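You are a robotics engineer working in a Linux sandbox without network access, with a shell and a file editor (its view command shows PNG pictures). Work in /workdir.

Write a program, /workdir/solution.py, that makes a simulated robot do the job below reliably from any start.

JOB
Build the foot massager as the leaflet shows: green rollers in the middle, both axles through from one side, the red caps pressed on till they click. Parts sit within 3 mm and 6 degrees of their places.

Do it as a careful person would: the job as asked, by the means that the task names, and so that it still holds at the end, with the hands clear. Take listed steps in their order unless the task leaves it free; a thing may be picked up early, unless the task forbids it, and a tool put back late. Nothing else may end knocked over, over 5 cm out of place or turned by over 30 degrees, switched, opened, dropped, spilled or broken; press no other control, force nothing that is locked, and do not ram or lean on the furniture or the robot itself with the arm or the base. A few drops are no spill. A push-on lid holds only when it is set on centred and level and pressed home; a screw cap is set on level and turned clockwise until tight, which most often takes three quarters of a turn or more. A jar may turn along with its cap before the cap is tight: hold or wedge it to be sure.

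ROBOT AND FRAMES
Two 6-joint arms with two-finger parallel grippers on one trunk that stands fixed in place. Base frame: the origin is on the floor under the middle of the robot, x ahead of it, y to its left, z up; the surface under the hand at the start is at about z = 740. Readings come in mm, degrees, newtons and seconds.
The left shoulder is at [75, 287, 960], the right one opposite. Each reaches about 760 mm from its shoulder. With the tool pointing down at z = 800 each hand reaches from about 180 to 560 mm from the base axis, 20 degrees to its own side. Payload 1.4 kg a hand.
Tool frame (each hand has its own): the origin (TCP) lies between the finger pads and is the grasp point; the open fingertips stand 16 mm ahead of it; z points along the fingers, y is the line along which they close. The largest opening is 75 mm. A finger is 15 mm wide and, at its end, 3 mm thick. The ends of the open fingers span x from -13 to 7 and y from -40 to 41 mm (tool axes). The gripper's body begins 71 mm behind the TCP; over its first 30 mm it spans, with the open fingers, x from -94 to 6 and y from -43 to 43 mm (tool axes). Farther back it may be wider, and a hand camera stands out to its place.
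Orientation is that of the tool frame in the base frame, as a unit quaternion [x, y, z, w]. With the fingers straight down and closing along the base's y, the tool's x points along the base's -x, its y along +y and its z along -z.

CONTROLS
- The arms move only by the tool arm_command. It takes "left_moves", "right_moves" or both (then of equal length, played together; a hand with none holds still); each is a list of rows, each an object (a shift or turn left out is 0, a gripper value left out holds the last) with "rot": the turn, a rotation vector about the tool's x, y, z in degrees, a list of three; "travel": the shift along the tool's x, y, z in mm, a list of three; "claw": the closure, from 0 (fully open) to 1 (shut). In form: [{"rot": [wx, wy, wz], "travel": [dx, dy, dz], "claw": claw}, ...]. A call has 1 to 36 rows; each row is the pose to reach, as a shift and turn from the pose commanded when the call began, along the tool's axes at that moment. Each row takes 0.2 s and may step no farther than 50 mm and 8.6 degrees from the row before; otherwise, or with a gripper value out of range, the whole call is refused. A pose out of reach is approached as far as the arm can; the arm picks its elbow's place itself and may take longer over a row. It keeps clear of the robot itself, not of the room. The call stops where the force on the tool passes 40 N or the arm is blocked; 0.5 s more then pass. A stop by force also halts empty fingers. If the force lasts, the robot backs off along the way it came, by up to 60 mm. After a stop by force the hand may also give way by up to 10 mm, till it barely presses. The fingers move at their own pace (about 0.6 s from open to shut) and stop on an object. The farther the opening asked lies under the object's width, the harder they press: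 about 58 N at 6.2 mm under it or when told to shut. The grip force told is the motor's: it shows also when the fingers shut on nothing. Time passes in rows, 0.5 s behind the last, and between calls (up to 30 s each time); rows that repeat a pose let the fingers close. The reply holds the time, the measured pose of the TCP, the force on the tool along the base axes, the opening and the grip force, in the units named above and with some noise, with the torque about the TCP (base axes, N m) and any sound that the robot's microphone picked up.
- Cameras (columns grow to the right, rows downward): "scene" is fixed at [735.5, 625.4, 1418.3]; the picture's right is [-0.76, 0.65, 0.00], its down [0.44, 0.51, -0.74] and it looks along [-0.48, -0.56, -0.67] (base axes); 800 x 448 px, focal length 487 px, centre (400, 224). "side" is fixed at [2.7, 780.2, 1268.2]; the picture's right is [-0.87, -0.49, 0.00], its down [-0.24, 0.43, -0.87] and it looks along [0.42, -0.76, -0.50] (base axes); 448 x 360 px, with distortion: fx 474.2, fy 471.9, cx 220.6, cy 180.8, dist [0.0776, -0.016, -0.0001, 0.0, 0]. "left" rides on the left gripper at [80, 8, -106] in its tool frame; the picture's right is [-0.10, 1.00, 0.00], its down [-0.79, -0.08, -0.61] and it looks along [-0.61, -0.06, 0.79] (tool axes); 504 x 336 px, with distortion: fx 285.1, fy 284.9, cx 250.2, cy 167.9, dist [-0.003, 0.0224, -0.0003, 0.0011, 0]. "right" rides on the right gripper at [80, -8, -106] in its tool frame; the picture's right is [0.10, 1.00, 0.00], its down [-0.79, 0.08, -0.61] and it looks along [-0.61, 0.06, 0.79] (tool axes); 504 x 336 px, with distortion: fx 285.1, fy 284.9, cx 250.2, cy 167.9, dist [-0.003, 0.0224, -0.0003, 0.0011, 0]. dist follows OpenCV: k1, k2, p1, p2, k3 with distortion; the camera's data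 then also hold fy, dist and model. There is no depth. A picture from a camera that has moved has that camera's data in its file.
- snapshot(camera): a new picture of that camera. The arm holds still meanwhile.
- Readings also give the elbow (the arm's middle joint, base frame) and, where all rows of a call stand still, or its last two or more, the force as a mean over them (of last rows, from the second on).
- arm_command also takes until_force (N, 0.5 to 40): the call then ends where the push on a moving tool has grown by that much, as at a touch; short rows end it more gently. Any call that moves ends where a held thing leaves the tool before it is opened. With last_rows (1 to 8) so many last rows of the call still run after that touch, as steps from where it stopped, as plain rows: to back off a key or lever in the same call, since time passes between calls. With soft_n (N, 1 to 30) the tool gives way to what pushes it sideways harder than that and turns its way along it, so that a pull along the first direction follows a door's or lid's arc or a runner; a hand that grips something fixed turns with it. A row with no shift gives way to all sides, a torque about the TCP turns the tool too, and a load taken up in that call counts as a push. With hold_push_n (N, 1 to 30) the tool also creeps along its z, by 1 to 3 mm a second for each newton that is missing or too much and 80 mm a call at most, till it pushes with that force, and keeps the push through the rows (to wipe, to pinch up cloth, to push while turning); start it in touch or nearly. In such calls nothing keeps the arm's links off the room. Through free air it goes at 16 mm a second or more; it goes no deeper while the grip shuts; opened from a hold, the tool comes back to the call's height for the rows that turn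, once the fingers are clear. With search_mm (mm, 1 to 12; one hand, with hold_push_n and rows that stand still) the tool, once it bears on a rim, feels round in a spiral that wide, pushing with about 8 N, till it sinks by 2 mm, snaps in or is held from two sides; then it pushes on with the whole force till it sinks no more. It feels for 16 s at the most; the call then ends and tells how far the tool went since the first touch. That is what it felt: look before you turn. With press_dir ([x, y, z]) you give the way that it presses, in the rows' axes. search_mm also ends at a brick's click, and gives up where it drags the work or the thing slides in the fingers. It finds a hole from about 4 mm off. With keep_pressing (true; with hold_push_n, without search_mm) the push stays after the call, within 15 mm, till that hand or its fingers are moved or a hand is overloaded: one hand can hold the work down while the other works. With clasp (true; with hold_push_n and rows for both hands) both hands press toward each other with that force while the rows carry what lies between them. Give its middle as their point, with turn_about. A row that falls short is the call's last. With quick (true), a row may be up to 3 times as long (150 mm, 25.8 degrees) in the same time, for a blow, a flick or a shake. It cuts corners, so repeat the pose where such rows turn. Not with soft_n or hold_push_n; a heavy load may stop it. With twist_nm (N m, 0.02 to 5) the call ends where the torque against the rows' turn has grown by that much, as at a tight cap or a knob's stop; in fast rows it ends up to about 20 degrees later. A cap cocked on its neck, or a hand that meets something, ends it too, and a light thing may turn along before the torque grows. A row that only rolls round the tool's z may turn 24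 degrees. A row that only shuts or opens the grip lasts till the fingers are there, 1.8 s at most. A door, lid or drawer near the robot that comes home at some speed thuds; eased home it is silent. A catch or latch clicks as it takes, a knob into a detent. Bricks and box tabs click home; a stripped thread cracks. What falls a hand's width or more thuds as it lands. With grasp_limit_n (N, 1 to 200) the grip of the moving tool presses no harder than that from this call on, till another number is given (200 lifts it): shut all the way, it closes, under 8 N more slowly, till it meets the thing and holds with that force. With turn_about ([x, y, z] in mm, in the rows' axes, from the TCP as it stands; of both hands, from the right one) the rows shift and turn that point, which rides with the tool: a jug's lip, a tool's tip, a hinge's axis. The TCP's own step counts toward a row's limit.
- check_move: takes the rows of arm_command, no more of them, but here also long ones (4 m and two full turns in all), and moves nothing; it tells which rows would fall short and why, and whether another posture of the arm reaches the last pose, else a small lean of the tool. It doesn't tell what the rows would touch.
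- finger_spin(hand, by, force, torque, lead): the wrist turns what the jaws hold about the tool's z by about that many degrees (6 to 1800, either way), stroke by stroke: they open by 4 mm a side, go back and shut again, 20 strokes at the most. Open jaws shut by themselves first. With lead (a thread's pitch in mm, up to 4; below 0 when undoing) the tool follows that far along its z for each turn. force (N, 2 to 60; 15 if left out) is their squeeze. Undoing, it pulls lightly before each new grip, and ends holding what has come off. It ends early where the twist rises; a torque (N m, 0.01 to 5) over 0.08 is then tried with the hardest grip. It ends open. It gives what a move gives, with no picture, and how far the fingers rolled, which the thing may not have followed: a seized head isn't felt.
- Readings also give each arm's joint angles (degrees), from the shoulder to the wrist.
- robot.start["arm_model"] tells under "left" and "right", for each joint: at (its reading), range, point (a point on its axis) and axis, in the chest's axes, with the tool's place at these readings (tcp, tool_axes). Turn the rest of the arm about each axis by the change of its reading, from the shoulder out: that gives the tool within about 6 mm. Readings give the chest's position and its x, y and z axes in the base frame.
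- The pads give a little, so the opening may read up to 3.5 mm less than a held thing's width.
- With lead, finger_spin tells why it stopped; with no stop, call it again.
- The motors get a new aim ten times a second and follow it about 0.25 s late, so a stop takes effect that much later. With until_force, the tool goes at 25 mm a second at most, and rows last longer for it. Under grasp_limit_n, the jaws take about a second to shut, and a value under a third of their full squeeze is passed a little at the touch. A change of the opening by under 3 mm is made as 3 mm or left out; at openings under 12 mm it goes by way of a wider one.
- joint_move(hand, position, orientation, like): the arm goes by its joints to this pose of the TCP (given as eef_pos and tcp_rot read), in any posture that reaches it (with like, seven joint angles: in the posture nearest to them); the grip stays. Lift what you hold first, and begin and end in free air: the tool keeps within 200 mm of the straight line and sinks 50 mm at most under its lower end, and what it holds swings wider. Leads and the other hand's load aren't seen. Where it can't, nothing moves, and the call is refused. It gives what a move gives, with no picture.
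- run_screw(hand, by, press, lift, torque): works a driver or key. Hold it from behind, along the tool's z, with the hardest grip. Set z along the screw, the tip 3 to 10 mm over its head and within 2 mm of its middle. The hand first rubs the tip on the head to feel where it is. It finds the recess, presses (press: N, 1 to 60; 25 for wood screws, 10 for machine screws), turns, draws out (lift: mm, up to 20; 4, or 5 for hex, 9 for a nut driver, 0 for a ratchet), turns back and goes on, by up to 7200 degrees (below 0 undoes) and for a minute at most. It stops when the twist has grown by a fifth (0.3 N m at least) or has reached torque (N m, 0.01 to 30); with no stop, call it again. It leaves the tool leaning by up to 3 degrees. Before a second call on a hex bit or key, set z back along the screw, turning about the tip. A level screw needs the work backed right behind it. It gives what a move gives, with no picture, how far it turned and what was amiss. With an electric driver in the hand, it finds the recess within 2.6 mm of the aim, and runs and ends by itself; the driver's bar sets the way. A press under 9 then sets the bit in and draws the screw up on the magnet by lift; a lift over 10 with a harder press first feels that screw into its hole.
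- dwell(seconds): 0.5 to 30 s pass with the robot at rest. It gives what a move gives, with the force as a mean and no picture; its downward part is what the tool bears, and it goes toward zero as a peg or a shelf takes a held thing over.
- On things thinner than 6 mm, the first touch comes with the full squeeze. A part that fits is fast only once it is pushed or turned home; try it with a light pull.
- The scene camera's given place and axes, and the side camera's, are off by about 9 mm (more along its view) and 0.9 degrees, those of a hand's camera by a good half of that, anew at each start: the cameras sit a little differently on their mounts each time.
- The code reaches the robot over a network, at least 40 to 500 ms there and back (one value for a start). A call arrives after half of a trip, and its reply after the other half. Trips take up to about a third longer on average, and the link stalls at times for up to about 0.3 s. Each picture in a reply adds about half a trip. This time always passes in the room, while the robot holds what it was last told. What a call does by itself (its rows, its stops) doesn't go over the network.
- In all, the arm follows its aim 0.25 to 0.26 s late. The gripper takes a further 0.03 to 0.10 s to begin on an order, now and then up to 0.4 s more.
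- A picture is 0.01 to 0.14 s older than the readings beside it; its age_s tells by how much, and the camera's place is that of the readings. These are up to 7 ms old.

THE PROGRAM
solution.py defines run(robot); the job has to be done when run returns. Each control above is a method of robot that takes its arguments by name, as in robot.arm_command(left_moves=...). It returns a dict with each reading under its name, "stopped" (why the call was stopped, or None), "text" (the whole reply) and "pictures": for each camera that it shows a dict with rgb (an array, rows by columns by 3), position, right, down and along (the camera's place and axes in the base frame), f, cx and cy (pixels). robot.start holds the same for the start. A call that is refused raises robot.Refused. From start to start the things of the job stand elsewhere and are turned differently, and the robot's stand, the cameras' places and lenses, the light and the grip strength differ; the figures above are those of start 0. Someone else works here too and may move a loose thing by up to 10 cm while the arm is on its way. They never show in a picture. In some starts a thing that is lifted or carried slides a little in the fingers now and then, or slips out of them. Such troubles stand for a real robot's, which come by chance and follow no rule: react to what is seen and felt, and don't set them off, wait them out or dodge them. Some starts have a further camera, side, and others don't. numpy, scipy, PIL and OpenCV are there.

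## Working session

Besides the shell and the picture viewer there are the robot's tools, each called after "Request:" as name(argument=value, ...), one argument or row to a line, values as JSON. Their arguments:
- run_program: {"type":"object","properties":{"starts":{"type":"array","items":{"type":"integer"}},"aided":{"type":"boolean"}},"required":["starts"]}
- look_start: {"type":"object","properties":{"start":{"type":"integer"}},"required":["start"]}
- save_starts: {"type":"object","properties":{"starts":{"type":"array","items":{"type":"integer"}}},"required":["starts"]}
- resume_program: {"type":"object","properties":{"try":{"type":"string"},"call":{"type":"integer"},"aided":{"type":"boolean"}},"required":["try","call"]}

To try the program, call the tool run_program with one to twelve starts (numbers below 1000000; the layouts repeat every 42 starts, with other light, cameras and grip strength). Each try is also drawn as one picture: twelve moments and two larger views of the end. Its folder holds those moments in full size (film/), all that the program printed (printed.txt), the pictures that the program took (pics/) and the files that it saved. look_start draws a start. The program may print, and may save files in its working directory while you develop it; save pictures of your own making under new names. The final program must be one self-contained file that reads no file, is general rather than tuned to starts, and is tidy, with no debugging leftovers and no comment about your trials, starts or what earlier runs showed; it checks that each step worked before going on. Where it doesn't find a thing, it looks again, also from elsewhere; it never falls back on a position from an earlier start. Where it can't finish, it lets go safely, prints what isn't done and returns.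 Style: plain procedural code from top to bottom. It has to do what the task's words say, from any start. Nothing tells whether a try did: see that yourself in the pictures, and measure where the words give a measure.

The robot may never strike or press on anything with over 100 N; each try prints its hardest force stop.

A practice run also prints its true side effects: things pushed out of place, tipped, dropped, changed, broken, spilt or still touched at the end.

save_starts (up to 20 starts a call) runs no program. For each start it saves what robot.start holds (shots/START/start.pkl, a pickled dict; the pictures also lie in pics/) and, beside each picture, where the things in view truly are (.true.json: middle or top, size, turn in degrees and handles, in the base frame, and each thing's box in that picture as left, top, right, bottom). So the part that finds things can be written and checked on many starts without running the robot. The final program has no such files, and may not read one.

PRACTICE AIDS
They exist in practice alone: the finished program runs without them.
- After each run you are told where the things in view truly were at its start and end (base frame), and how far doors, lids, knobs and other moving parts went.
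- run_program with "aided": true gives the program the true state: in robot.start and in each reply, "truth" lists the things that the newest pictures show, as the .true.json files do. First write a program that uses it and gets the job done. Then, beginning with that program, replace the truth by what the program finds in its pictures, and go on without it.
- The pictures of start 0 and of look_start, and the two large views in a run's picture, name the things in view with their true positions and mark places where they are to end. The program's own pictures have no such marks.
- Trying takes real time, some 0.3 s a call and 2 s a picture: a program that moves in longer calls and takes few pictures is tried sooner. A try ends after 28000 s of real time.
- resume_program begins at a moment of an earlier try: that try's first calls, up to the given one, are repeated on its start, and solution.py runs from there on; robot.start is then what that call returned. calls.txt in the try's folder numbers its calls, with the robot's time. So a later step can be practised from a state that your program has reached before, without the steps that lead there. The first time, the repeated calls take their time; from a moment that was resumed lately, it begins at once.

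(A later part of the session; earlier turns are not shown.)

View /workdir/v/a.png

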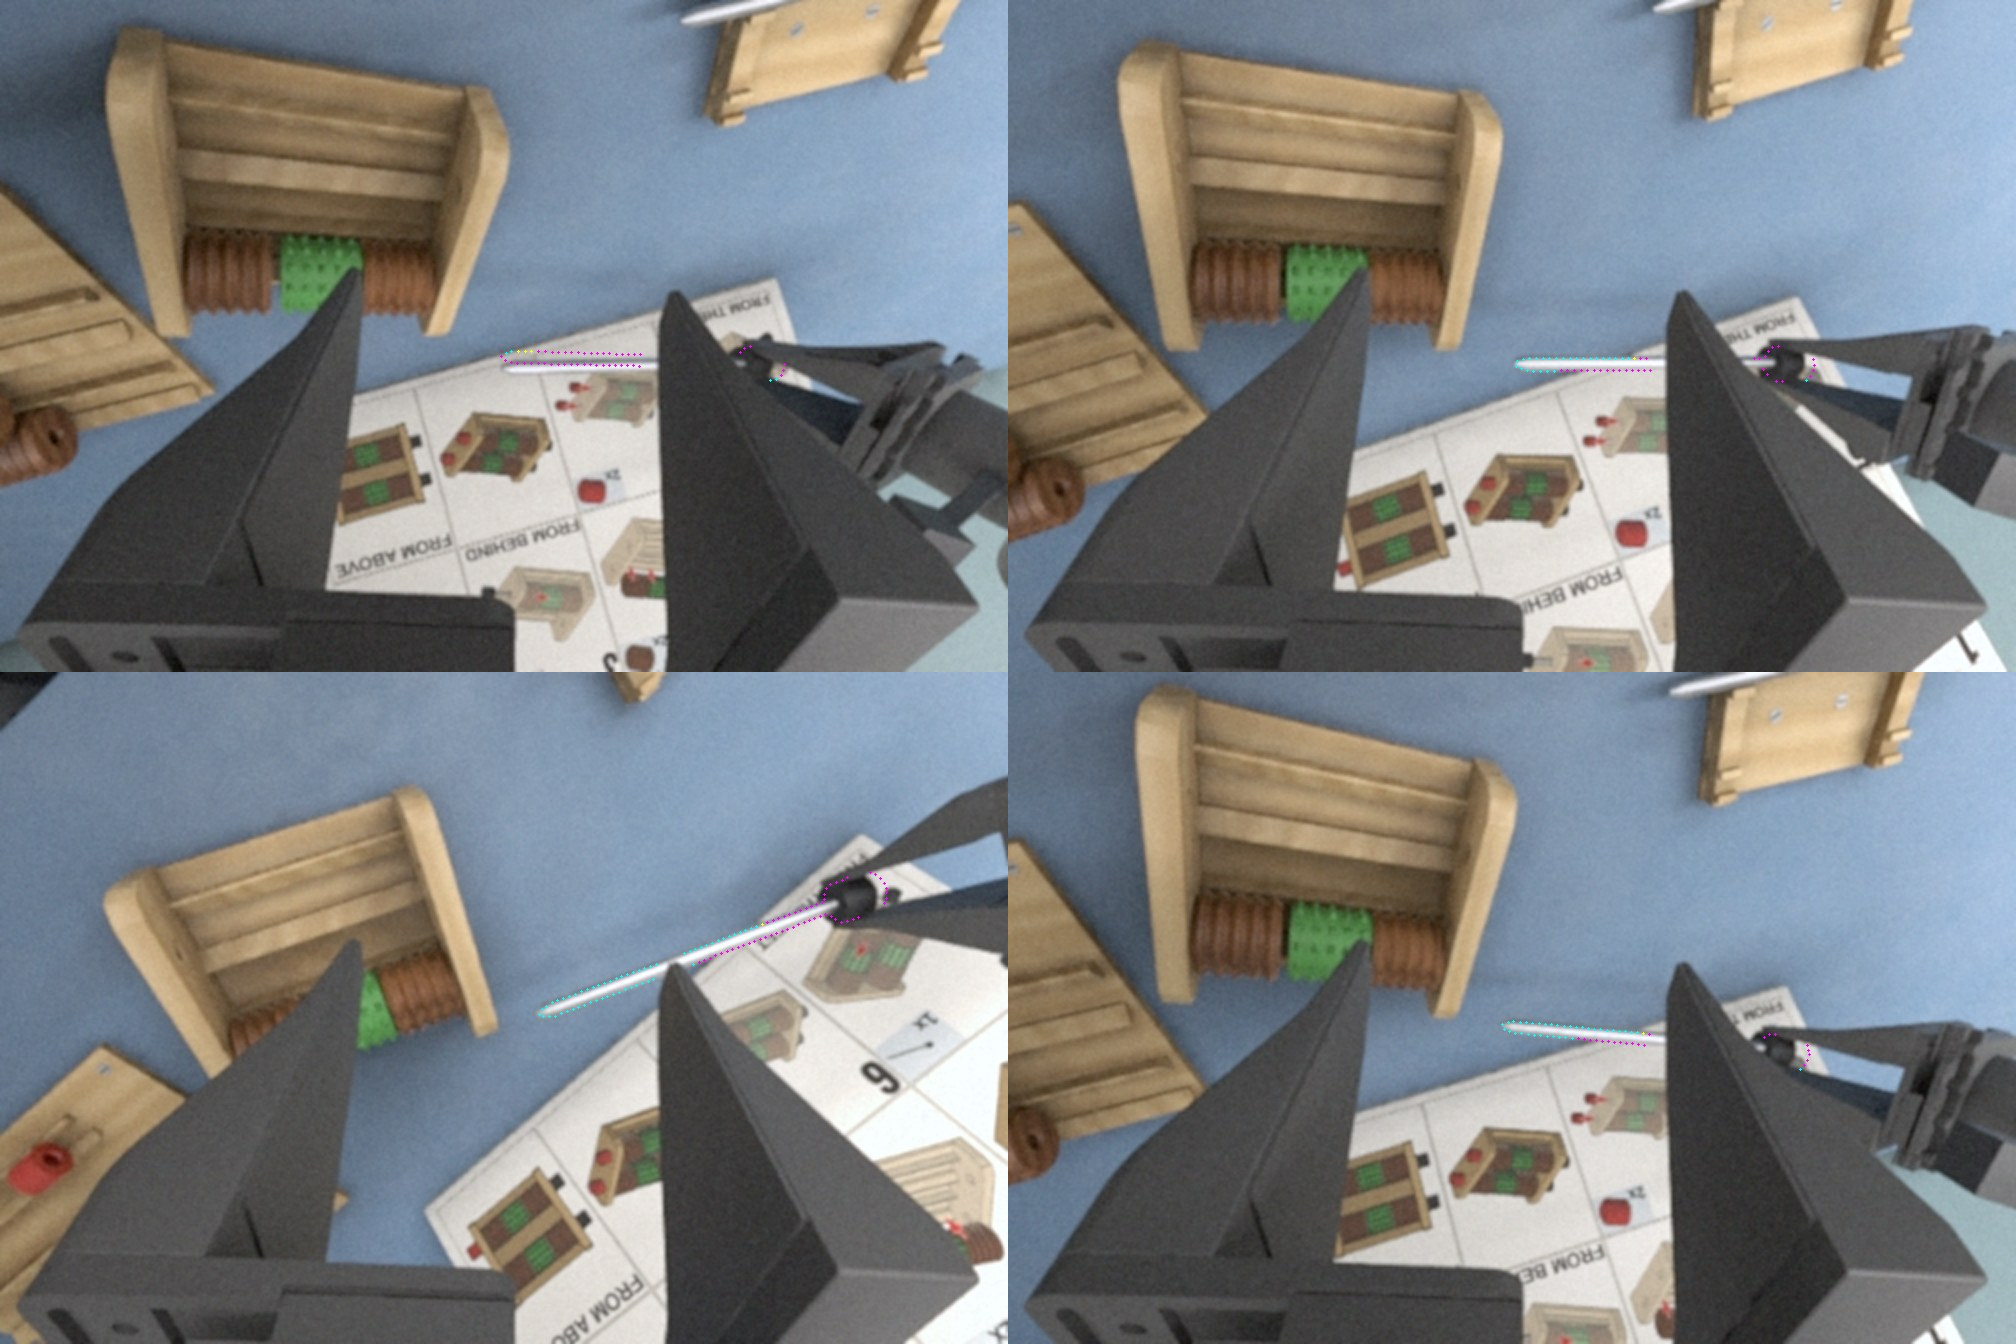

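```bash
cd /workdir && wc -l src/*.py && cat src/a_geom.py src/b_shapes.py src/c_vision.py
```

```text
  219 src/a_geom.py
   80 src/b_shapes.py
  234 src/c_vision.py
   70 src/d_calibration.py
  272 src/e_motion.py
  162 src/f_survey.py
  128 src/g_parts.py
  244 src/h_frame.py
  260 src/i_handling.py
  334 src/j_steps.py
  125 src/k_main.py
 2128 total
"""Assemble the foot massager with two soft arms, guided by the hand cameras.

Lengths are in mm and angles in degrees. Poses are 4x4 matrices in the base frame, and
every part has its axis along its own x.
"""
import contextlib
import itertools
import re

import cv2
import numpy as np
from numpy.linalg import inv, norm
from scipy import ndimage
from scipy.spatial import ConvexHull, cKDTree
from scipy.spatial.transform import Rotation

HANDS = ("left", "right")
SIDE = {"left": 1, "right": -1}
OTHER = {"left": "right", "right": "left"}
JOINTS = [0, 1, 3, 4, 5, 6]
RAD = np.pi / 180

arms = {}       # per hand: model, readings, commanded pose and calibration
world = {}      # the robot and what is known of the table and the things on it


class Mishap(Exception):
    """A step went wrong."""


# ---------------------------------------------------------------- poses

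def pose(rotation=np.eye(3), position=(0, 0, 0)):
    m = np.eye(4)
    m[:3, :3] = rotation
    m[:3, 3] = position
    return m


def shift(x=0.0, y=0.0, z=0.0):
    return pose(position=(x, y, z))


def turn(x=0.0, y=0.0, z=0.0):
    return pose(cv2.Rodrigues(np.array([x, y, z], float) * RAD)[0])


def to_pose(step):
    """Pose from a shift and a rotation vector."""
    return pose(turn(*step[3:])[:3, :3], step[:3])


def to_step(m):
    return np.r_[m[:3, 3], Rotation.from_matrix(m[:3, :3]).as_rotvec(degrees=True)]


def apply(m, points):
    return np.asarray(points, float) @ m[:3, :3].T + m[:3, 3]


def flat(x, y, z, yaw):
    return shift(x, y, z) @ turn(z=yaw)


def yaw_of(m):
    return np.arctan2(m[1, 0], m[0, 0]) / RAD


def wrap(angle, period=360):
    return (angle + period / 2) % period - period / 2


def between(a, b, share):
    step = to_step(inv(a) @ b)
    return a @ to_pose(step * share)


def gap_between(a, b):
    """Distance and angle from one pose to another."""
    step = to_step(inv(a) @ b)
    return norm(step[:3]), norm(step[3:])


def level(m):
    """The pose turned about its own x until its y is horizontal and its z points up."""
    across = np.cross((0, 0, 1), m[:3, 0])
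    if norm(across) < 0.1:
        return m
    across /= norm(across)
    return pose(np.column_stack([m[:3, 0], across, np.cross(m[:3, 0], across)]), m[:3, 3])


def downward(heading=0.0, pitch=0.0, lean=0.0):
    """Fingers down, camera looking along heading; pitch tips the fingers that way."""
    return turn(z=heading) @ turn(x=lean) @ turn(y=-pitch) @ turn(y=180)


# ---------------------------------------------------------------- kinematics

BACKLASH = 0.16     # of the first joint, either way


def cross_matrix(v):
    return np.array([[0, -v[2], v[1]], [v[2], 0, -v[0]], [-v[1], v[0], 0]])


def set_up_arm(hand, start):
    model = start["arm_model"][hand]
    chest = np.array(start["chest position"], float)
    axes = np.array(model["axis"], float)[JOINTS]
    axes /= norm(axes, axis=1, keepdims=True)
    points = np.array(model["point"], float)[JOINTS] + chest
    twists = np.zeros((6, 4, 4))
    for twist, axis, point in zip(twists, axes, points):
        twist[:3, :3] = cross_matrix(axis)
        twist[:3, 3] = np.cross(point, axis)
    home = pose(Rotation.from_matrix(np.array(model["tool_axes"]).T).as_matrix(),
                np.array(model["tcp"]) + chest)
    arms[hand] = dict(axes=axes, points=points, twists=twists, squares=twists @ twists, home=home,
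                      at=np.array(model["at"], float)[JOINTS],
                      limits=np.array(model["range"], float)[JOINTS],
                      mount=inv(home) @ given_camera(start["pictures"][hand]), command=home,
                      zero=np.zeros(6), mount_error=np.zeros(6), base_error=np.zeros(6), base=np.eye(4),
                      droop=np.zeros(6), play=np.zeros(6), claw=0.0, held=None, parked=False)
    arms[hand].update(q=arms[hand]["at"].copy(), aim=arms[hand]["at"].copy())


def given_camera(picture):
    axes = np.array([picture["right"], picture["down"], picture["along"]], float).T
    return pose(Rotation.from_matrix(axes).as_matrix(), picture["position"])


def chain(hand, q, base=np.eye(4)):
    """Tool pose at the joint angles q, with each joint's axis and a point on it."""
    arm = arms[hand]
    angle = ((q - arm["at"]) * RAD)[:, None, None]
    links = np.eye(4) + np.sin(angle) * arm["twists"] + (1 - np.cos(angle)) * arm["squares"]
    links[0] = base @ links[0]
    for i in range(1, 6):
        links[i] = links[i - 1] @ links[i]
    axes = np.einsum("nij,nj->ni", links[:, :3, :3], arm["axes"])
    points = np.einsum("nij,nj->ni", links[:, :3, :3], arm["points"]) + links[:, :3, 3]
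    return links[5] @ arm["home"], axes, points


def forward(hand, q):
    return chain(hand, q)[0]


def jacobian(axes, points, at):
    """Shift of the point `at` and turn, per degree of each joint."""
    return np.vstack([np.cross(axes, at - points).T * RAD, axes.T])


def inverse(hand, goal, seed):
    """Joint angles near seed that give the pose, or None."""
    q = np.array(seed, float)
    for _ in range(25):
        now, axes, points = chain(hand, q)
        error = np.r_[goal[:3, 3] - now[:3, 3],
                      cv2.Rodrigues(goal[:3, :3] @ now[:3, :3].T)[0].ravel() / RAD]
        if abs(error).max() < 0.01:
            return q
        step = np.linalg.lstsq(jacobian(axes, points, now[:3, 3]), error, rcond=1e-5)[0]
        q += step / max(1, abs(step).max() / 25)
    return None


def joints_for(hand, goal, seed=None):
    """Joint readings at which the tool truly has this pose, or None if out of reach.

    A pose that is planned afresh, without a seed, has to leave room for corrections.
    """
    arm = arms[hand]
    goal = inv(arm["base"]) @ goal
    room, elbow = (2.5, 40) if seed is None else (0.5, 20)
    if seed is None:
        way = goal[:3, 3] - arm["points"][0]
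        swing = np.arctan2(way[1], way[0]) / RAD
        heading = np.arctan2(-goal[0, 1], goal[1, 1]) / RAD
        seed = np.array([swing * arm["axes"][0, 2], 35, 90, 55, 90,
                         wrap(heading - swing) * np.sign(arm["axes"][5, 2])])
    q = inverse(hand, goal, seed + arm["zero"])
    if q is None or joint_room(hand, q - arm["zero"], elbow) < room:
        return None
    return q - arm["zero"]


def joint_room(hand, q, elbow=40):
    """Degrees to the nearest joint stop, or to this angle of a nearly stretched elbow."""
    limits = arms[hand]["limits"]
    return min((q - limits[:, 0]).min(), (limits[:, 1] - q).min(), q[2] - elbow)


def tool(hand, q=None):
    """Where the tool truly is."""
    arm = arms[hand]
    return arm["base"] @ forward(hand, (arm["q"] if q is None else q) + arm["zero"])


def mount(hand):
    return arms[hand]["mount"] @ to_pose(arms[hand]["mount_error"])


def note(reply):
    """Keep the readings of a reply."""
    for hand in HANDS:
        arm = arms[hand]
        q = np.array(reply[hand + "_joint angles"], float)[JOINTS]
        now, axes, points = chain(hand, q)
        q += np.linalg.pinv(jacobian(axes, points, now[:3, 3])[:3]) @ (reply[hand + "_eef_pos"] - now[:3, 3])
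        arm["play"][0] = np.clip(arm["q"][0] - q[0], -BACKLASH, BACKLASH)
        arm["q"] = q + arm["play"]
        arm["gap"] = reply[hand + "_finger_gap"]
    for heard in re.findall("heard:.*", reply.get("text", "")):
        world["sounds"] += re.findall("snap|click|pop", heard)
    return reply


# ---------------------------------------------------------------- shapes

DARK, TABLE, GREY, WOOD, BROWN, RED, GREEN = range(7)

TABLE_Z = 740.0
CHEEK_IN, CHEEK_OUT, CHEEK_TOP = 62.0, 76.0, 54.0    # the frame, from its middle on the table
ROW, BORE = 33.0, 35.0                               # where the axles lie, sideways and upward
ROLLER_RADIUS, ROLLER_LENGTH = 22.0, 39.0
KNOB = 11.0                                          # radius of a cap and of an axle's head
CAP_LENGTH = 21.0
HEAD_LENGTH, SHAFT_LENGTH = 20.0, 168.0              # an axle's origin is under its head


def solid(points):
    """A convex body as its corners and its face planes."""
    hull = ConvexHull(np.array(points, float))
    return hull.points[hull.vertices], np.unique(hull.equations.round(4), axis=0)


def box(xs, ys, zs):
    return solid(list(itertools.product(xs, ys, zs)))


def lathe(*profile):
    """A convex body turned about x from pairs of x and radius."""
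    angles = np.arange(0, 360, 15) * RAD
    return solid([(x, r * np.cos(a), r * np.sin(a)) for x, r in profile for a in angles])


def cheek(side):
    profile = ((68.6, 3.0), (68.6, 39.8), (65.1, 47.9), (55.7, 52.7))
    ball = [1.3 * np.array(way) / norm(way) for way in itertools.product((-1, 0, 1), repeat=3) if any(way)]
    return solid([np.array([side * x, s * y, z]) + way for x in (CHEEK_IN + 1.3, CHEEK_OUT - 1.3)
                  for y, z in profile for s in (1, -1) for way in ball])


def make_shape(solids, inside, outside, rough):
    """Convex bodies with the colours within and around them and the scatter of their edges in pixels."""
    return dict(solids=solids, inside=inside, outside=outside, rough=rough)


FLOOR = box((-CHEEK_IN, CHEEK_IN), (-68.2, 68.2), (3.8, 7.4))
SLATS = solid([(x, s * y, z) for x in (-CHEEK_IN, CHEEK_IN) for s in (1, -1) for y, z in ((52, 21.4), (55, 17))])
FRAME = make_shape([cheek(1), cheek(-1), FLOOR, SLATS], [WOOD], [TABLE], 0.4)
CHEEKS = dict(FRAME, solids=FRAME["solids"][:2])

FINGER_WAIST = [(5.4, 7.5, -11.5), (5.4, 1.2, -11.5), (-42.2, 1.7, -24.5)]
FINGER = [solid(FINGER_WAIST + [(-7.0, -0.2, 14.2), (4.2, 0.3, 16.5), (5.2, 2.7, 16.0)]),
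          solid(FINGER_WAIST + [(5.7, 22.2, -47.3), (7, 24, -67), (5.5, 2.5, -67), (-80, 4, -67)])]
PALM = make_shape([box((-94, 7), (-62, 62), (-130, -63))], [], [], 0)

SHAPES = {
    "brown": make_shape([lathe((-19.4, 19), (-16, 20.6), (16, 20.6), (19.4, 19))],
                        [BROWN], [TABLE, GREY, WOOD, RED, GREEN], 1.2),
    "green": make_shape([lathe((-19.4, 19.8), (-15, 20.5), (15, 20.5), (19.4, 19.8))],
                        [GREEN], [TABLE, GREY, WOOD, BROWN, RED], 1.0),
    "cap": make_shape([lathe((-10.2, 8.2), (-7.7, 10.7), (10.2, 10.7))], [RED], [TABLE, GREY, WOOD, BROWN, GREEN], 0.5),
    "axle": make_shape([lathe((-HEAD_LENGTH, 8.2), (-17.5, 10.7), (0, 10.7)),
                        lathe((0, 3.4), (SHAFT_LENGTH - 7, 3.4), (SHAFT_LENGTH, 1.3))],
                       [GREY, DARK], [TABLE, WOOD, BROWN, RED, GREEN], 0.9)}


def fingers(gap):
    """Both fingers at an opening, in the tool's frame."""
    solids = [solid((corners + [0, gap / 2, 0]) * [1, s, 1]) for corners, _ in FINGER for s in (1, -1)]
    return make_shape(solids, [GREY, DARK], [TABLE, WOOD, BROWN, RED, GREEN], 0.4)


def hand_points(gap):
    """Points on the fingers, the palm and the camera, in the tool's frame."""
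    points = []
    for z in (16, 12, 6, 0, -7, -14, -22, -32, -44, -56):
        slant = np.interp(z, [-67, -24.5, 14.2, 16], [-80, -42, -7, -3])
        thick = np.interp(z, [-67, -47, -11.5, 16], [24, 22, 7.5, 3])
        points += [(x, s * (gap / 2 + y), z) for x in np.linspace(slant, 5.5, 5) for y in (0, thick) for s in (1, -1)]
    points += itertools.product((-94, -44, 7), (-62, 0, 62), (-63, -130))
    points += itertools.product((65, 108), (-32, 32), (-135, -90))
    return np.array(points, float)


# ---------------------------------------------------------------- pictures

def prepare(hand, given):
    """Balance a picture on the blue of the table and sort its pixels by colour."""
    arm = arms[hand]
    rgb = np.asarray(given["rgb"], np.float32)
    smooth = cv2.GaussianBlur(rgb, (0, 0), 0.9) + 2
    red, blue = np.log(smooth[..., 0] / smooth[..., 1]), np.log(smooth[..., 2] / smooth[..., 1])
    lit = smooth[..., 1] > 45
    if "cast" in arm:
        table = lit & (np.hypot(red - arm["cast"][0], blue - arm["cast"][1]) < 0.08)
    else:
        table = lit & (blue - red > np.percentile((blue - red)[lit], 96) - 0.1)
    if "cast" not in arm or table.mean() > 0.15:
        found = np.array([np.median(red[table]), np.median(blue[table]), np.median(smooth[..., 1][table])])
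        arm["cast"] = 0.7 * arm.get("cast", found) + 0.3 * found
    red_cast, blue_cast = arm["cast"][0] + 0.19, arm["cast"][1] - 0.18
    red, blue = red - red_cast, blue - blue_cast
    label = np.full(red.shape, GREY, np.uint8)
    label[(blue - red > 0.2) & (blue > 0.05)] = TABLE
    label[(red - blue > 0.3) & (red > 0.05)] = WOOD
    label[(red > 0.12 - 0.52 * blue) & (red > 0.24) & (blue < -0.05)] = BROWN
    label[red > 0.58 - 0.25 * blue] = RED
    label[(red < -0.16) & (blue < -0.22)] = GREEN
    label[smooth.max(axis=2) < 18] = DARK
    q = inverse(hand, given_camera(given) @ inv(arm["mount"]), arm["q"])
    return aim(dict(hand=hand, label=label, q=arm["q"] if q is None else q + arm["play"],
                    fingers=fingers(arm["gap"]),
                    rgb=rgb * np.exp([-red_cast, 0, -blue_cast]).astype(np.float32),
                    light=smooth[..., 1] / np.float32(arm["cast"][2]),
                    focus=np.array([given["f"], given.get("fy", given["f"])]),
                    centre=np.array([given["cx"], given["cy"]]), dist=np.array(given.get("dist", np.zeros(5)))))


def aim(view):
    """Work out from the present calibration where a picture was taken."""
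    view["tool"] = tool(view["hand"], view["q"])
    view["camera"] = view["tool"] @ mount(view["hand"])
    view["eye"] = inv(view["camera"])
    return view


def mask_gripper(view):
    """Mark the hand's own fingers, whose glossy faces mirror the table."""
    own = area(view, view["tool"], view["fingers"]) | area(view, view["tool"], PALM)
    view["label"][(cv2.erode(own, np.ones((3, 3), np.uint8)) > 0) & (view["label"] == TABLE)] = GREY
    view["gripper"] = cv2.dilate(own, np.ones((9, 9), np.uint8)) > 0
    return view


def snap(hand):
    return mask_gripper(prepare(hand, world["robot"].snapshot(camera=hand)["pictures"][hand]))


def pixels(view, points):
    points = apply(view["eye"], points)
    depth = np.maximum(points[..., 2], 5.0)
    x, y = points[..., 0] / depth, points[..., 1] / depth
    k1, k2, p1, p2, k3 = view["dist"]
    r = np.minimum(x * x + y * y, 1.5)
    scale = 1 + r * (k1 + r * (k2 + r * k3))
    return np.stack([x * scale + 2 * p1 * x * y + p2 * (r + 2 * x * x),
                     y * scale + p1 * (r + 2 * y * y) + 2 * p2 * x * y], -1) * view["focus"] + view["centre"]


def lookup(image, uv, outside=0):
    """Values of an image at the nearest pixels."""
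    column, row = np.round(uv[..., 0]).astype(int), np.round(uv[..., 1]).astype(int)
    inside = (column >= 0) & (column < image.shape[1]) & (row >= 0) & (row < image.shape[0])
    return np.where(inside, image[row * inside, column * inside], outside)


def area(view, place, shape):
    """The pixels that a shape covers."""
    covered = np.zeros(view["label"].shape, np.uint8)
    for corners, _ in shape["solids"]:
        uv = np.round(np.clip(pixels(view, apply(place, corners)), -9999, 9999)).astype(np.int32)
        cv2.fillConvexPoly(covered, cv2.convexHull(uv), 1)
    return covered


def hidden(view, points, blockers):
    """Which points lie behind one of the posed shapes."""
    behind = np.zeros(len(points), bool)
    for place, shape in blockers:
        origin = apply(inv(place), view["camera"][:3, 3])
        rays = apply(inv(place), points) - origin
        for _, planes in shape["solids"]:
            rate = rays @ planes[:, :3].T + 1e-9
            crossing = (1.2 - planes[:, :3] @ origin - planes[:, 3]) / rate
            behind |= np.where(rate < 0, crossing, 0).max(1) < np.where(rate > 0, crossing, 1).min(1)
    return behind


# ---------------------------------------------------------------- fitting outlines

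NUDGES = np.array([to_pose(0.01 * row) for row in np.vstack([np.zeros(6), np.eye(6)])])
VIEW_ERROR = np.diag(np.square([0.7, 0.7, 0.7, 0.15, 0.15, 0.15]))


def outline(view, place, shape, blockers=()):
    """The visible points of a shape's outline, in its own frame, with their normals in the picture."""
    hulls = []
    for corners, _ in shape["solids"]:
        uv = pixels(view, apply(place, corners))
        order = cv2.convexHull(uv.astype(np.float32), returnPoints=False)[:, 0]
        edge = np.roll(uv[order], -1, 0) - uv[order]
        length = np.maximum(norm(edge, axis=1), 1e-6)
        hulls.append((corners[order], uv[order], length, edge[:, ::-1] * [1, -1] / length[:, None]))
    points, normals = [], []
    for i, (corners, _, length, normal) in enumerate(hulls):
        ends = np.cumsum(length)
        along = np.arange(0, ends[-1], max(3.0, ends[-1] / 400))
        k = np.searchsorted(ends, along)
        share = ((ends[k] - along) / length[k])[:, None]
        point = corners[k] * share + np.roll(corners, -1, 0)[k] * (1 - share)
        beyond = pixels(view, apply(place, point)) + 2 * normal[k]
        keep = np.ones(len(k), bool)
        for j, (_, uv, _, out) in enumerate(hulls):
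            if j != i:
                keep &= (beyond @ out.T - (uv * out).sum(1)).max(1) > 1
        points.append(point[keep])
        normals.append(normal[k][keep])
    points, normals = np.concatenate(points), np.concatenate(normals)
    placed = apply(place, points)
    keep = ~hidden(view, placed, blockers) & (lookup(view["light"], pixels(view, placed)) > 0)
    return points[keep], normals[keep]


def find_edges(view, uv, normals, shape, reach):
    """Along each normal, the offset of the nearest change from an inside to an outside colour."""
    steps = np.arange(-reach - 4, reach + 4.1, 0.5)
    lines = (uv[:, None] + steps[:, None] * normals[:, None]).astype(np.float32)
    label = lookup(view["label"], lines, 255)
    count = len(steps) - 16
    within, without = np.isin(label, shape["inside"]), np.isin(label, shape["outside"])
    votes = np.minimum(sum(within[:, i:i + count].astype(int) for i in range(1, 6)),
                       sum(without[:, i:i + count].astype(int) for i in range(11, 16)))
    sharp = sum(within[:, i:i + count].astype(int) + without[:, 16 - i:16 - i + count] for i in range(1, 8))
    score = np.where(votes >= 4, sharp - 4 * abs(steps[8:-8]) / reach, -9)
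    best = score.argmax(1)
    rows = np.arange(len(uv))
    colour = cv2.remap(view["rgb"], lines[..., 0], lines[..., 1], cv2.INTER_LINEAR)
    window = colour[rows[:, None], best[:, None] + np.arange(2, 15)]
    window = window - 0.85 * window.mean(2, keepdims=True)
    first, last = window[:, :2].mean(1, keepdims=True), window[:, -2:].mean(1, keepdims=True)
    share = ((window - last) * (first - last)).sum(2) / (((first - last) ** 2).sum(2) + 1e-6)
    offset = steps[best + 3] - 0.25 + 0.5 * np.clip(share[:, 1:-1], -0.2, 1.2).sum(1)
    return np.where(score[rows, best] > -9, offset, np.nan)


def clearance(points, bodies):
    """Roughly the least distance from these points to the posed shapes."""
    least = 50.0
    for place, shape in bodies:
        local = apply(inv(place), points)
        for corners, planes in shape["solids"]:
            near = local[((local > corners.min(0) - least) & (local < corners.max(0) + least)).all(1)]
            least = (near @ planes[:, :3].T + planes[:, 3]).max(1).min(initial=max(least, 0))
            if least <= 0:
                return 0.0
    return least


def gripper_of(view):
    return [(view["tool"], view["fingers"]), (view["tool"], PALM)]


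def fit(view, place, shape, spread, reaches, blockers=None):
    """Move a shape until its outline lies on the picture's edges.

    spread says how far it may move along and about its own axes, reaches how many pixels away
    edges are sought in each round. Gives the pose, the number of outline points that lie on an
    edge, their share beside those that the colours contradict and the pose's information matrix.
    """
    blockers = gripper_of(view) if blockers is None else blockers
    prior, stiff = place, np.diag(1 / np.square(spread))
    for reach in reaches:
        points, normals = outline(view, place, shape, blockers)
        uv = pixels(view, apply(place, points))
        offset = find_edges(view, uv, normals, shape, reach) if len(points) else np.array([])
        seen = ~np.isnan(offset)
        wrong = (np.isin(lookup(view["label"], uv - 3 * normals), shape["outside"])
                 | np.isin(lookup(view["label"], uv + 4 * normals), shape["inside"]))
        if seen.sum() < 6:
            return dict(place=prior, agree=0, share=0.0, information=np.zeros((6, 6)))
        points, normals = points[seen], normals[seen]
        target = (uv[seen] * normals).sum(1) + offset[seen]
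        scale = max(shape["rough"], reach / 5)
        for _ in range(4):
            nudged = place @ NUDGES
            now = (pixels(view, points @ nudged[:, :3, :3].transpose(0, 2, 1) + nudged[:, None, :3, 3]) * normals).sum(2)
            slope, error = (now[1:] - now[0]) / 0.01, target - now[0]
            weight = 1 / (1 + (error / scale) ** 2) / (2.5 * scale) ** 2
            information = (slope * weight) @ slope.T
            pull = slope @ (error * weight) - stiff @ to_step(inv(prior) @ place)
            place = place @ to_pose(np.linalg.solve(information + stiff, pull))
    near = abs(error) < 2 * scale
    wrong[seen] = ~near
    return dict(place=place, agree=near.sum(), share=near.sum() / (near.sum() + wrong.sum()), information=information)


def fuse(place, spread, fits):
    """Join fits that began at the same pose, allowing for an error in each camera's place."""
    stiff = np.diag(1 / np.square(spread))
    total, pull = stiff.copy(), np.zeros(6)
    for found in fits:
        soften = inv(np.eye(6) + found["information"] @ VIEW_ERROR)
        total += soften @ found["information"]
        pull += soften @ (found["information"] + stiff) @ to_step(inv(place) @ found["place"])
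    return place @ to_pose(np.linalg.solve(total, pull))


def slide(view, place, shape, reach):
    """Shift a shape, at its height, to where it covers its own colour best. Also gives a score."""
    body = area(view, place, shape)
    if body.sum() < 20:
        return place, -np.inf
    rim = cv2.dilate(body, np.ones((11, 11), np.uint8)) - body
    x, y, width, height = cv2.boundingRect(body + rim)
    own = (np.isin(view["label"], shape["inside"]) & ~view["gripper"]).astype(np.float32)
    foreign = (np.isin(view["label"], shape["outside"]) & ~view["gripper"]).astype(np.float32)
    score = 0
    for image, stencil in ((0.5 * own - foreign, body), (0.5 * (foreign - own), rim)):
        image = np.pad(image, reach)[y:y + height + 2 * reach, x:x + width + 2 * reach]
        score = score + cv2.matchTemplate(image, stencil[y:y + height, x:x + width].astype(np.float32), cv2.TM_CCORR)
    row, column = np.unravel_index(score.argmax(), score.shape)
    ray = apply(view["eye"], place[:3, 3])
    ray[:2] += (np.array([column, row]) - reach) / view["focus"] * ray[2]
    ray = view["camera"][:3, :3] @ ray
    origin = view["camera"][:3, 3]
    return pose(place[:3, :3], origin + ray * (place[2, 3] - origin[2]) / ray[2]), score.max() / body.sum()
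```

```bash
cd /workdir && cat src/d_calibration.py src/e_motion.py
```

```text
# ---------------------------------------------------------------- calibration

ZERO_SPREAD = np.array([1.0, 1.0, 1.0, 3.0, 3.0, 3.0])
MOUNT_SPREAD = np.array([3.5, 3.5, 6.5, 0.35, 0.35, 0.35])
BASE_SPREAD = np.array([7.0, 7.0, 3.0, 0.4, 0.5, 0.01])


def sight_fingers(view):
    """Find from the fingers' outline how the camera sits on its hand."""
    arm = arms[view["hand"]]
    found = fit(view, view["tool"], view["fingers"], [5, 5, 5, 0.5, 0.5, 0.5], [30, 20, 12, 8, 5, 3, 3, 2],
                [(view["tool"] @ shift(z=11), PALM)])
    if found["agree"] >= 60:
        arm["mount_error"] = to_step(inv(arm["mount"]) @ inv(found["place"]) @ view["camera"])
        world["sightings"].append(dict(view=view, stand=None, seen=view["eye"] @ found["place"],
                                       information=found["information"]))


def sight_frame(view, found):
    """Keep a fit of the frame for the calibration."""
    soften = inv(np.eye(6) + found["information"] @ VIEW_ERROR)
    world["sightings"].append(dict(view=view, stand=len(world["stands"]) - 1, seen=view["eye"] @ found["place"],
                                   information=soften @ found["information"]))


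def on_table(x, y, yaw):
    return flat(x, y, TABLE_Z, yaw)


def calibrate():
    """Solve for each arm's joint zeros, camera mount and base, and for the places where the frame stood."""
    stands = world["stands"]
    keys = ("zero", "mount_error", "base_error")
    spread = np.r_[np.tile(np.r_[ZERO_SPREAD, MOUNT_SPREAD, BASE_SPREAD], 2), np.full(3 * len(stands), 1e3)]
    for _ in range(4):
        total = np.diag(spread ** -2.0)
        pull = -np.concatenate([arms[hand][key] for hand in HANDS for key in keys] + [np.zeros(3)] * len(stands))
        pull /= spread ** 2
        for sighting in world["sightings"]:
            view, stand = sighting["view"], sighting["stand"]
            arm, first = arms[view["hand"]], 18 * HANDS.index(view["hand"])
            now, axes, points = chain(view["hand"], view["q"] + arm["zero"], arm["base"])
            camera = now @ mount(view["hand"])
            seen = camera @ sighting["seen"]
            slope = np.zeros((6, len(spread)))
            slope[:3, first + 6:first + 9] = camera[:3, :3]
            slope[:, first + 9:first + 12] = jacobian(camera[:3, :3].T, camera[:3, 3], seen[:3, 3])
            if stand is not None:
                slope[:, first:first + 6] = jacobian(axes, points, seen[:3, 3])
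                slope[:3, first + 12:first + 15] = np.eye(3)
                slope[:, first + 15:first + 18] = jacobian(np.eye(3), points[0], seen[:3, 3])
                slope[[0, 1, 5], 36 + 3 * stand + np.arange(3)] = -1
            slope = np.kron(np.eye(2), seen[:3, :3].T) @ slope
            error = to_step(inv(seen) @ (now if stand is None else on_table(*stands[stand])))
            sighting["misfit"] = error @ sighting["information"] @ error
            weight = sighting["information"] / (1 + sighting["misfit"] / 40)
            total += slope.T @ weight @ slope
            pull += slope.T @ weight @ error
        step = np.linalg.solve(total, pull)
        for arm, parts in zip(map(arms.get, HANDS), step[:36].reshape(2, 3, 6)):
            for key, part in zip(keys, parts):
                arm[key] += part
            arm["base"] = shift(*arm["points"][0]) @ to_pose(arm["base_error"]) @ shift(*-arm["points"][0])
        for stand, part in zip(stands, step[36:].reshape(-1, 3)):
            stand += part
    for view in world["views"]:
        aim(view)
    world["frame"] = on_table(*stands[-1])


# ---------------------------------------------------------------- moving

FRICTION = np.array([0.43, 0.7, 0.5, 0.35, 0.38, 0.38])     # degrees by which a joint trails its command
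STIFFNESS = np.array([1.3, 1.25, 1.25, 0.3, 0.3, 0.3])      # N m for each further degree
CLEAR_HEIGHT = TABLE_Z + 72                                 # above everything but the leaflet
ARM_MARGIN = 25
SLAB_FRONT, SLAB_TOP = 172, 875                             # of the slab that carries the arms


def command(aims, hold=0):
    """Play commanded joint angles, given per hand in lists of one length. False if cut short."""
    tracks = {hand: [arms[hand]["command"]] for hand in aims}
    for angles in zip(*aims.values()):
        legs = {hand: (tracks[hand][-1], forward(hand, q)) for hand, q in zip(aims, angles)}
        count = int(max(max(np.divide(gap_between(*leg), (45, 7))) for leg in legs.values())) + 1
        for hand, leg in legs.items():
            tracks[hand] += [between(*leg, (i + 1) / count) for i in range(count)]
    tracks = {hand: track[1:] + track[-1:] * hold for hand, track in tracks.items()}
    while any(tracks.values()):
        steps = {hand: [to_step(inv(arms[hand]["command"]) @ goal) for goal in track[:36]]
                 for hand, track in tracks.items()}
        count = min(len(list(itertools.takewhile(lambda step: norm(step[3:]) < 120, each))) for each in steps.values())
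        moves = {hand + "_moves": [dict(travel=step[:3].tolist(), rot=step[3:].tolist(), claw=arms[hand]["claw"])
                                   for step in each[:count]] for hand, each in steps.items()}
        reply = note(world["robot"].arm_command(**moves))
        halted = reply["stopped"] or "out of reach" in reply["text"]
        if halted: say("HALT", reply["stopped"], [l for l in reply["text"].split("\n") if "reach" in l])  #D
        for hand in aims:
            arm = arms[hand]
            arm["aim"] = arm["q"] + arm["droop"] if halted else aims[hand][-1]
            arm["command"] = forward(hand, arm["aim"]) if halted else tracks[hand][count - 1]
            tracks[hand] = tracks[hand][count:]
        if halted:
            return False
    return True


def led(hand, path):
    """Commands for a path of joint angles, each joint led by its friction."""
    arm = arms[hand]
    aims, way, passed = [], np.zeros(6), arm["q"].copy()
    for q in path:
        moving = abs(q - passed) > 0.08
        way[moving] = np.sign(q - passed)[moving]
        passed[moving] = q[moving]
        aims.append(q + arm["droop"] + FRICTION * way)
    return aims, way


def follow(hand, path, touching=False):
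    """Go along a path of joint angles, and learn from a free move how far each joint droops."""
    arm = arms[hand]
    aims, way = led(hand, path)
    before = arm["q"]
    done = command({hand: aims}, hold=1)
    if done and not touching:
        short = path[-1] - arm["q"]
        arm["droop"] += 0.3 * np.clip(short, -1.5, 1.5) * (abs(arm["q"] - before) > 1)
    trace(hand, path, aims, way, before, touching)  #D
    return done


def eased(count):
    share = np.arange(1, count + 1) / count
    return share * share * (3 - 2 * share)


def line(hand, q, goal, pace):
    """Joint angles along a straight line from q to a pose, about pace mm apart."""
    start = tool(hand, q)
    path = []
    for share in eased(int(max(np.divide(gap_between(start, goal), (pace, 4.5)))) + 2):
        q = joints_for(hand, between(start, goal, share), q)
        if q is None:
            raise Mishap("a place is out of reach")
        path.append(q)
    return path


def move(hand, goal, pace=10, touching=False):
    return follow(hand, line(hand, arms[hand]["q"], goal, pace), touching)


def focus(points=((0, 0, 0),), loose=(0, 0, 0)):
    """Weights that turn a step of the tool into errors in mm: of these points, but little along `loose`."""
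    slack = (np.eye(3) - 0.75 * np.outer(loose, loose)) / np.sqrt(len(points))
    rows = [slack @ np.hstack([np.eye(3), -cross_matrix(point) * RAD]) for point in points]
    return np.vstack(rows + [0.4 * np.eye(6)[3:]])


def miss(hand, goal, weights=focus()):
    return norm(weights @ to_step(inv(tool(hand)) @ goal))


def nudged(hand, goal, weights=focus()):
    """The command for a pose close by.

    A joint that goes on keeps the lead that it has needed so far. The elbow moves in jerks, so the
    other joints make small corrections without it.
    """
    arm = arms[hand]
    step = line(hand, arm["q"], goal, 50)[-1] - arm["q"]
    if abs(step[2]) < 0.5:
        now, axes, points = chain(hand, arm["q"] + arm["zero"])
        effect = weights @ np.kron(np.eye(2), now[:3, :3].T) @ jacobian(axes, points, now[:3, 3])
        step = np.insert(np.linalg.lstsq(np.delete(effect, 2, 1), effect @ step, rcond=None)[0], 2, 0)
    way = np.sign(step) * (abs(step) > 0.04)
    lead = arm["aim"] - arm["droop"] - arm["q"]
    lead = np.where(way == 0, np.clip(lead, -0.3 * FRICTION, 0.3 * FRICTION),
                    way * np.clip(way * lead, 0.7 * FRICTION, 1.3 * FRICTION + 0.1))
    return arm["q"] + step + arm["droop"] + lead


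def nudge(hand, goal, weights=focus()):
    before = arms[hand]["q"]  #D
    done = command({hand: [nudged(hand, goal, weights)]}, hold=1)
    trace(hand, [joints_for(hand, goal, before)], [arms[hand]["aim"]], np.zeros(6), before, None)  #D
    return done


def settle(hand, goal, tolerance=1.0, weights=focus(), tries=8):
    """Correct what friction has left of a move, and tell whether the hand has come near enough."""
    errors = [miss(hand, goal, weights)]  #D
    for _ in range(tries):
        if miss(hand, goal, weights) < tolerance or not nudge(hand, goal, weights):
            break
        errors += [miss(hand, goal, weights)]  #D
    say("   settle", hand, np.array(errors))  #D
    return miss(hand, goal, weights) < tolerance


def creep(hand, goal, step=8, lag=4, weights=focus()):
    """Go straight to a pose in short, corrected steps. False if something holds the hand up by lag mm."""
    start = tool(hand)
    count = int(gap_between(start, goal)[0] / step) + 1
    for i in range(count):
        place = between(start, goal, (i + 1) / count)
        if not nudge(hand, place, weights) or not settle(hand, place, lag, weights, 2):
            say("creep held up", i, count, tool(hand)[:3, 3] - place[:3, 3])  #D
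            return False
    return True


def set_gap(hand, gap):
    arm = arms[hand]
    arm["claw"] = float(1 - gap / 75)
    note(world["robot"].arm_command(**{hand + "_moves": [dict(claw=arm["claw"])]}))


def swept(hand, gap=75):
    """Points on the hand and on what it holds, in the tool's frame."""
    held = arms[hand]["held"]
    if held is None:
        return hand_points(gap)
    return np.vstack([hand_points(gap)] + [apply(held["grip"], corners[::3]) for corners, _ in held["shape"]["solids"]])


def in_the_open(points):
    """Whether these points keep off the robot's slab and the leaflet."""
    return not ((points[:, 0] < SLAB_FRONT) & (points[:, 2] < SLAB_TOP)).any() and clear_of_leaflet(points)


def aloft(points, height=CLEAR_HEIGHT):
    return points[:, 2].min() >= height and in_the_open(points)


def apart(hand, q, other=None):
    """The distance between the arms with this one at the joint angles q."""
    clouds = []
    for each, angles in ((hand, q), (OTHER[hand], arms[OTHER[hand]]["q"] if other is None else other)):
        now, _, joints = chain(each, angles + arms[each]["zero"], arms[each]["base"])
        bones = np.linspace(joints[2:5], [joints[3], joints[4], apply(now, (0, 0, -100))], 6).reshape(-1, 3)
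        points = apply(now, swept(each))
        clouds.append(np.vstack([np.insert(bones, 3, 35, axis=1), np.insert(points, 3, 0, axis=1)]))
    first, second = clouds[0][:, None], clouds[1]
    return (norm(first[..., :3] - second[:, :3], axis=2) - first[..., 3] - second[:, 3]).min()


def raised(hand, place):
    """The pose above this one at which the hand is clear of the things on the table."""
    return shift(z=max(0.0, CLEAR_HEIGHT + 6 - apply(place, swept(hand))[:, 2].min())) @ place


def way_up(hand):
    """Joint angles that lift the hand clear, and toward its shoulder if it cannot go straight up."""
    up = raised(hand, tool(hand))
    inward = turn(z=bearing(hand, up[:3, 3]))[:3, 0]
    for back in (0, 15, 40):
        with contextlib.suppress(Mishap):
            return line(hand, arms[hand]["q"], shift(*-back * inward) @ up, 12)
    raise Mishap("the " + hand + " hand cannot rise")


def swing(hand, start, end):
    """Joint angles from start to end, the shoulder drawn back on the way as far as needed, or None."""
    points = swept(hand)
    shares = eased(int(max(abs(end - start).max() / 5, gap_between(tool(hand, start), tool(hand, end))[0] / 30)) + 2)
    floor = min(CLEAR_HEIGHT, *(apply(tool(hand, q), points)[:, 2].min() for q in (start, end))) - 6
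    margin = min(ARM_MARGIN, apart(hand, start) - 5)
    for back in range(0, 41, 5):
        path = [start + (end - start) * share - np.eye(6)[1] * back * np.sin(np.pi * share) for share in shares]
        if all(aloft(apply(tool(hand, q), points), floor) and apart(hand, q) > margin for q in path[1:-1]):
            return path
    return None


def route(hand, goal):
    """Joint angles that lead up, across and down to a pose, or None."""
    path, over = [arms[hand]["q"]], raised(hand, goal)
    if gap_between(raised(hand, tool(hand)), tool(hand))[0] > 8:
        path += way_up(hand)
    end = joints_for(hand, over)
    across = swing(hand, path[-1], end) if end is not None and apart(hand, end) > ARM_MARGIN else None
    if across is None:
        return None
    return path[1:] + across + (line(hand, end, goal, 12) if over[2, 3] > goal[2, 3] else [])


def travel(hand, goal):
    path = route(hand, goal)
    if path is None:
        raise Mishap("there is no free way for the " + hand + " hand")
    arms[hand]["parked"] = False
    if not follow(hand, path):
        raise Mishap("the " + hand + " hand was stopped on its way")


def park(hand):
    """Take a hand out of the other's way, turned as what it holds allows."""
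    if arms[hand]["parked"]:
        return
    for x, y, z, heading in ((270, 330, 920, 0), (320, 400, 940, 90), (300, 380, 980, 45), (270, 330, 1000, 0)):
        place = shift(x, SIDE[hand] * y, z) @ downward(SIDE[hand] * heading)
        if in_the_open(apply(place, swept(hand))) and route(hand, place):
            break
    travel(hand, place)
    arms[hand]["parked"] = True


def bearing(hand, point):
    """The direction from a hand's shoulder to a point."""
    way = np.asarray(point)[:2] - arms[hand]["points"][0, :2]
    return np.arctan2(way[1], way[0]) / RAD


DETOURS = sorted(itertools.product((0, 20, -20, 45, -45), (0, 12, -12, 24, -24, 36), (0, 15, -15, 30, -30),
                                   (1, 0.85, 1.17)),
                 key=lambda d: np.square([d[0] / 15, d[1] / 12, d[2] / 12, (1 - d[3]) * 10]).sum())


def look(hand, target, heading, tilt, distance, off_axis=25, spare=()):
    """A picture of a point, seen at tilt from above toward heading or as nearly so as the arm can.

    The point is seen off_axis degrees from the fingers' direction; under 35 they cannot hide it.
    spare lists joint angles of the other arm for which room is to be left. A step that is tried
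    again looks from a little elsewhere.
    """
    heading += (0, 12, -12, 24, -24)[world["failures"] % 5]
    ray = np.array([-np.sin(off_axis * RAD), 0, np.cos(off_axis * RAD)])
    points = swept(hand)
    for swerve, tip, lean, scale in DETOURS:
        place = (shift(*target) @ downward(heading + swerve, tilt + tip - off_axis, lean)
                 @ shift(*-(mount(hand)[:3, 3] + ray * distance * scale)))
        in_front = (place @ mount(hand))[0, 3] > SLAB_FRONT - 25
        path = route(hand, place) if in_front and aloft(apply(place, points)) else None
        if path and all(apart(hand, path[-1], q) > ARM_MARGIN for q in spare):
            say("   look", hand, swerve, tip, lean, scale)  #D
            travel(hand, place)
            return snap(hand)
    return None
```

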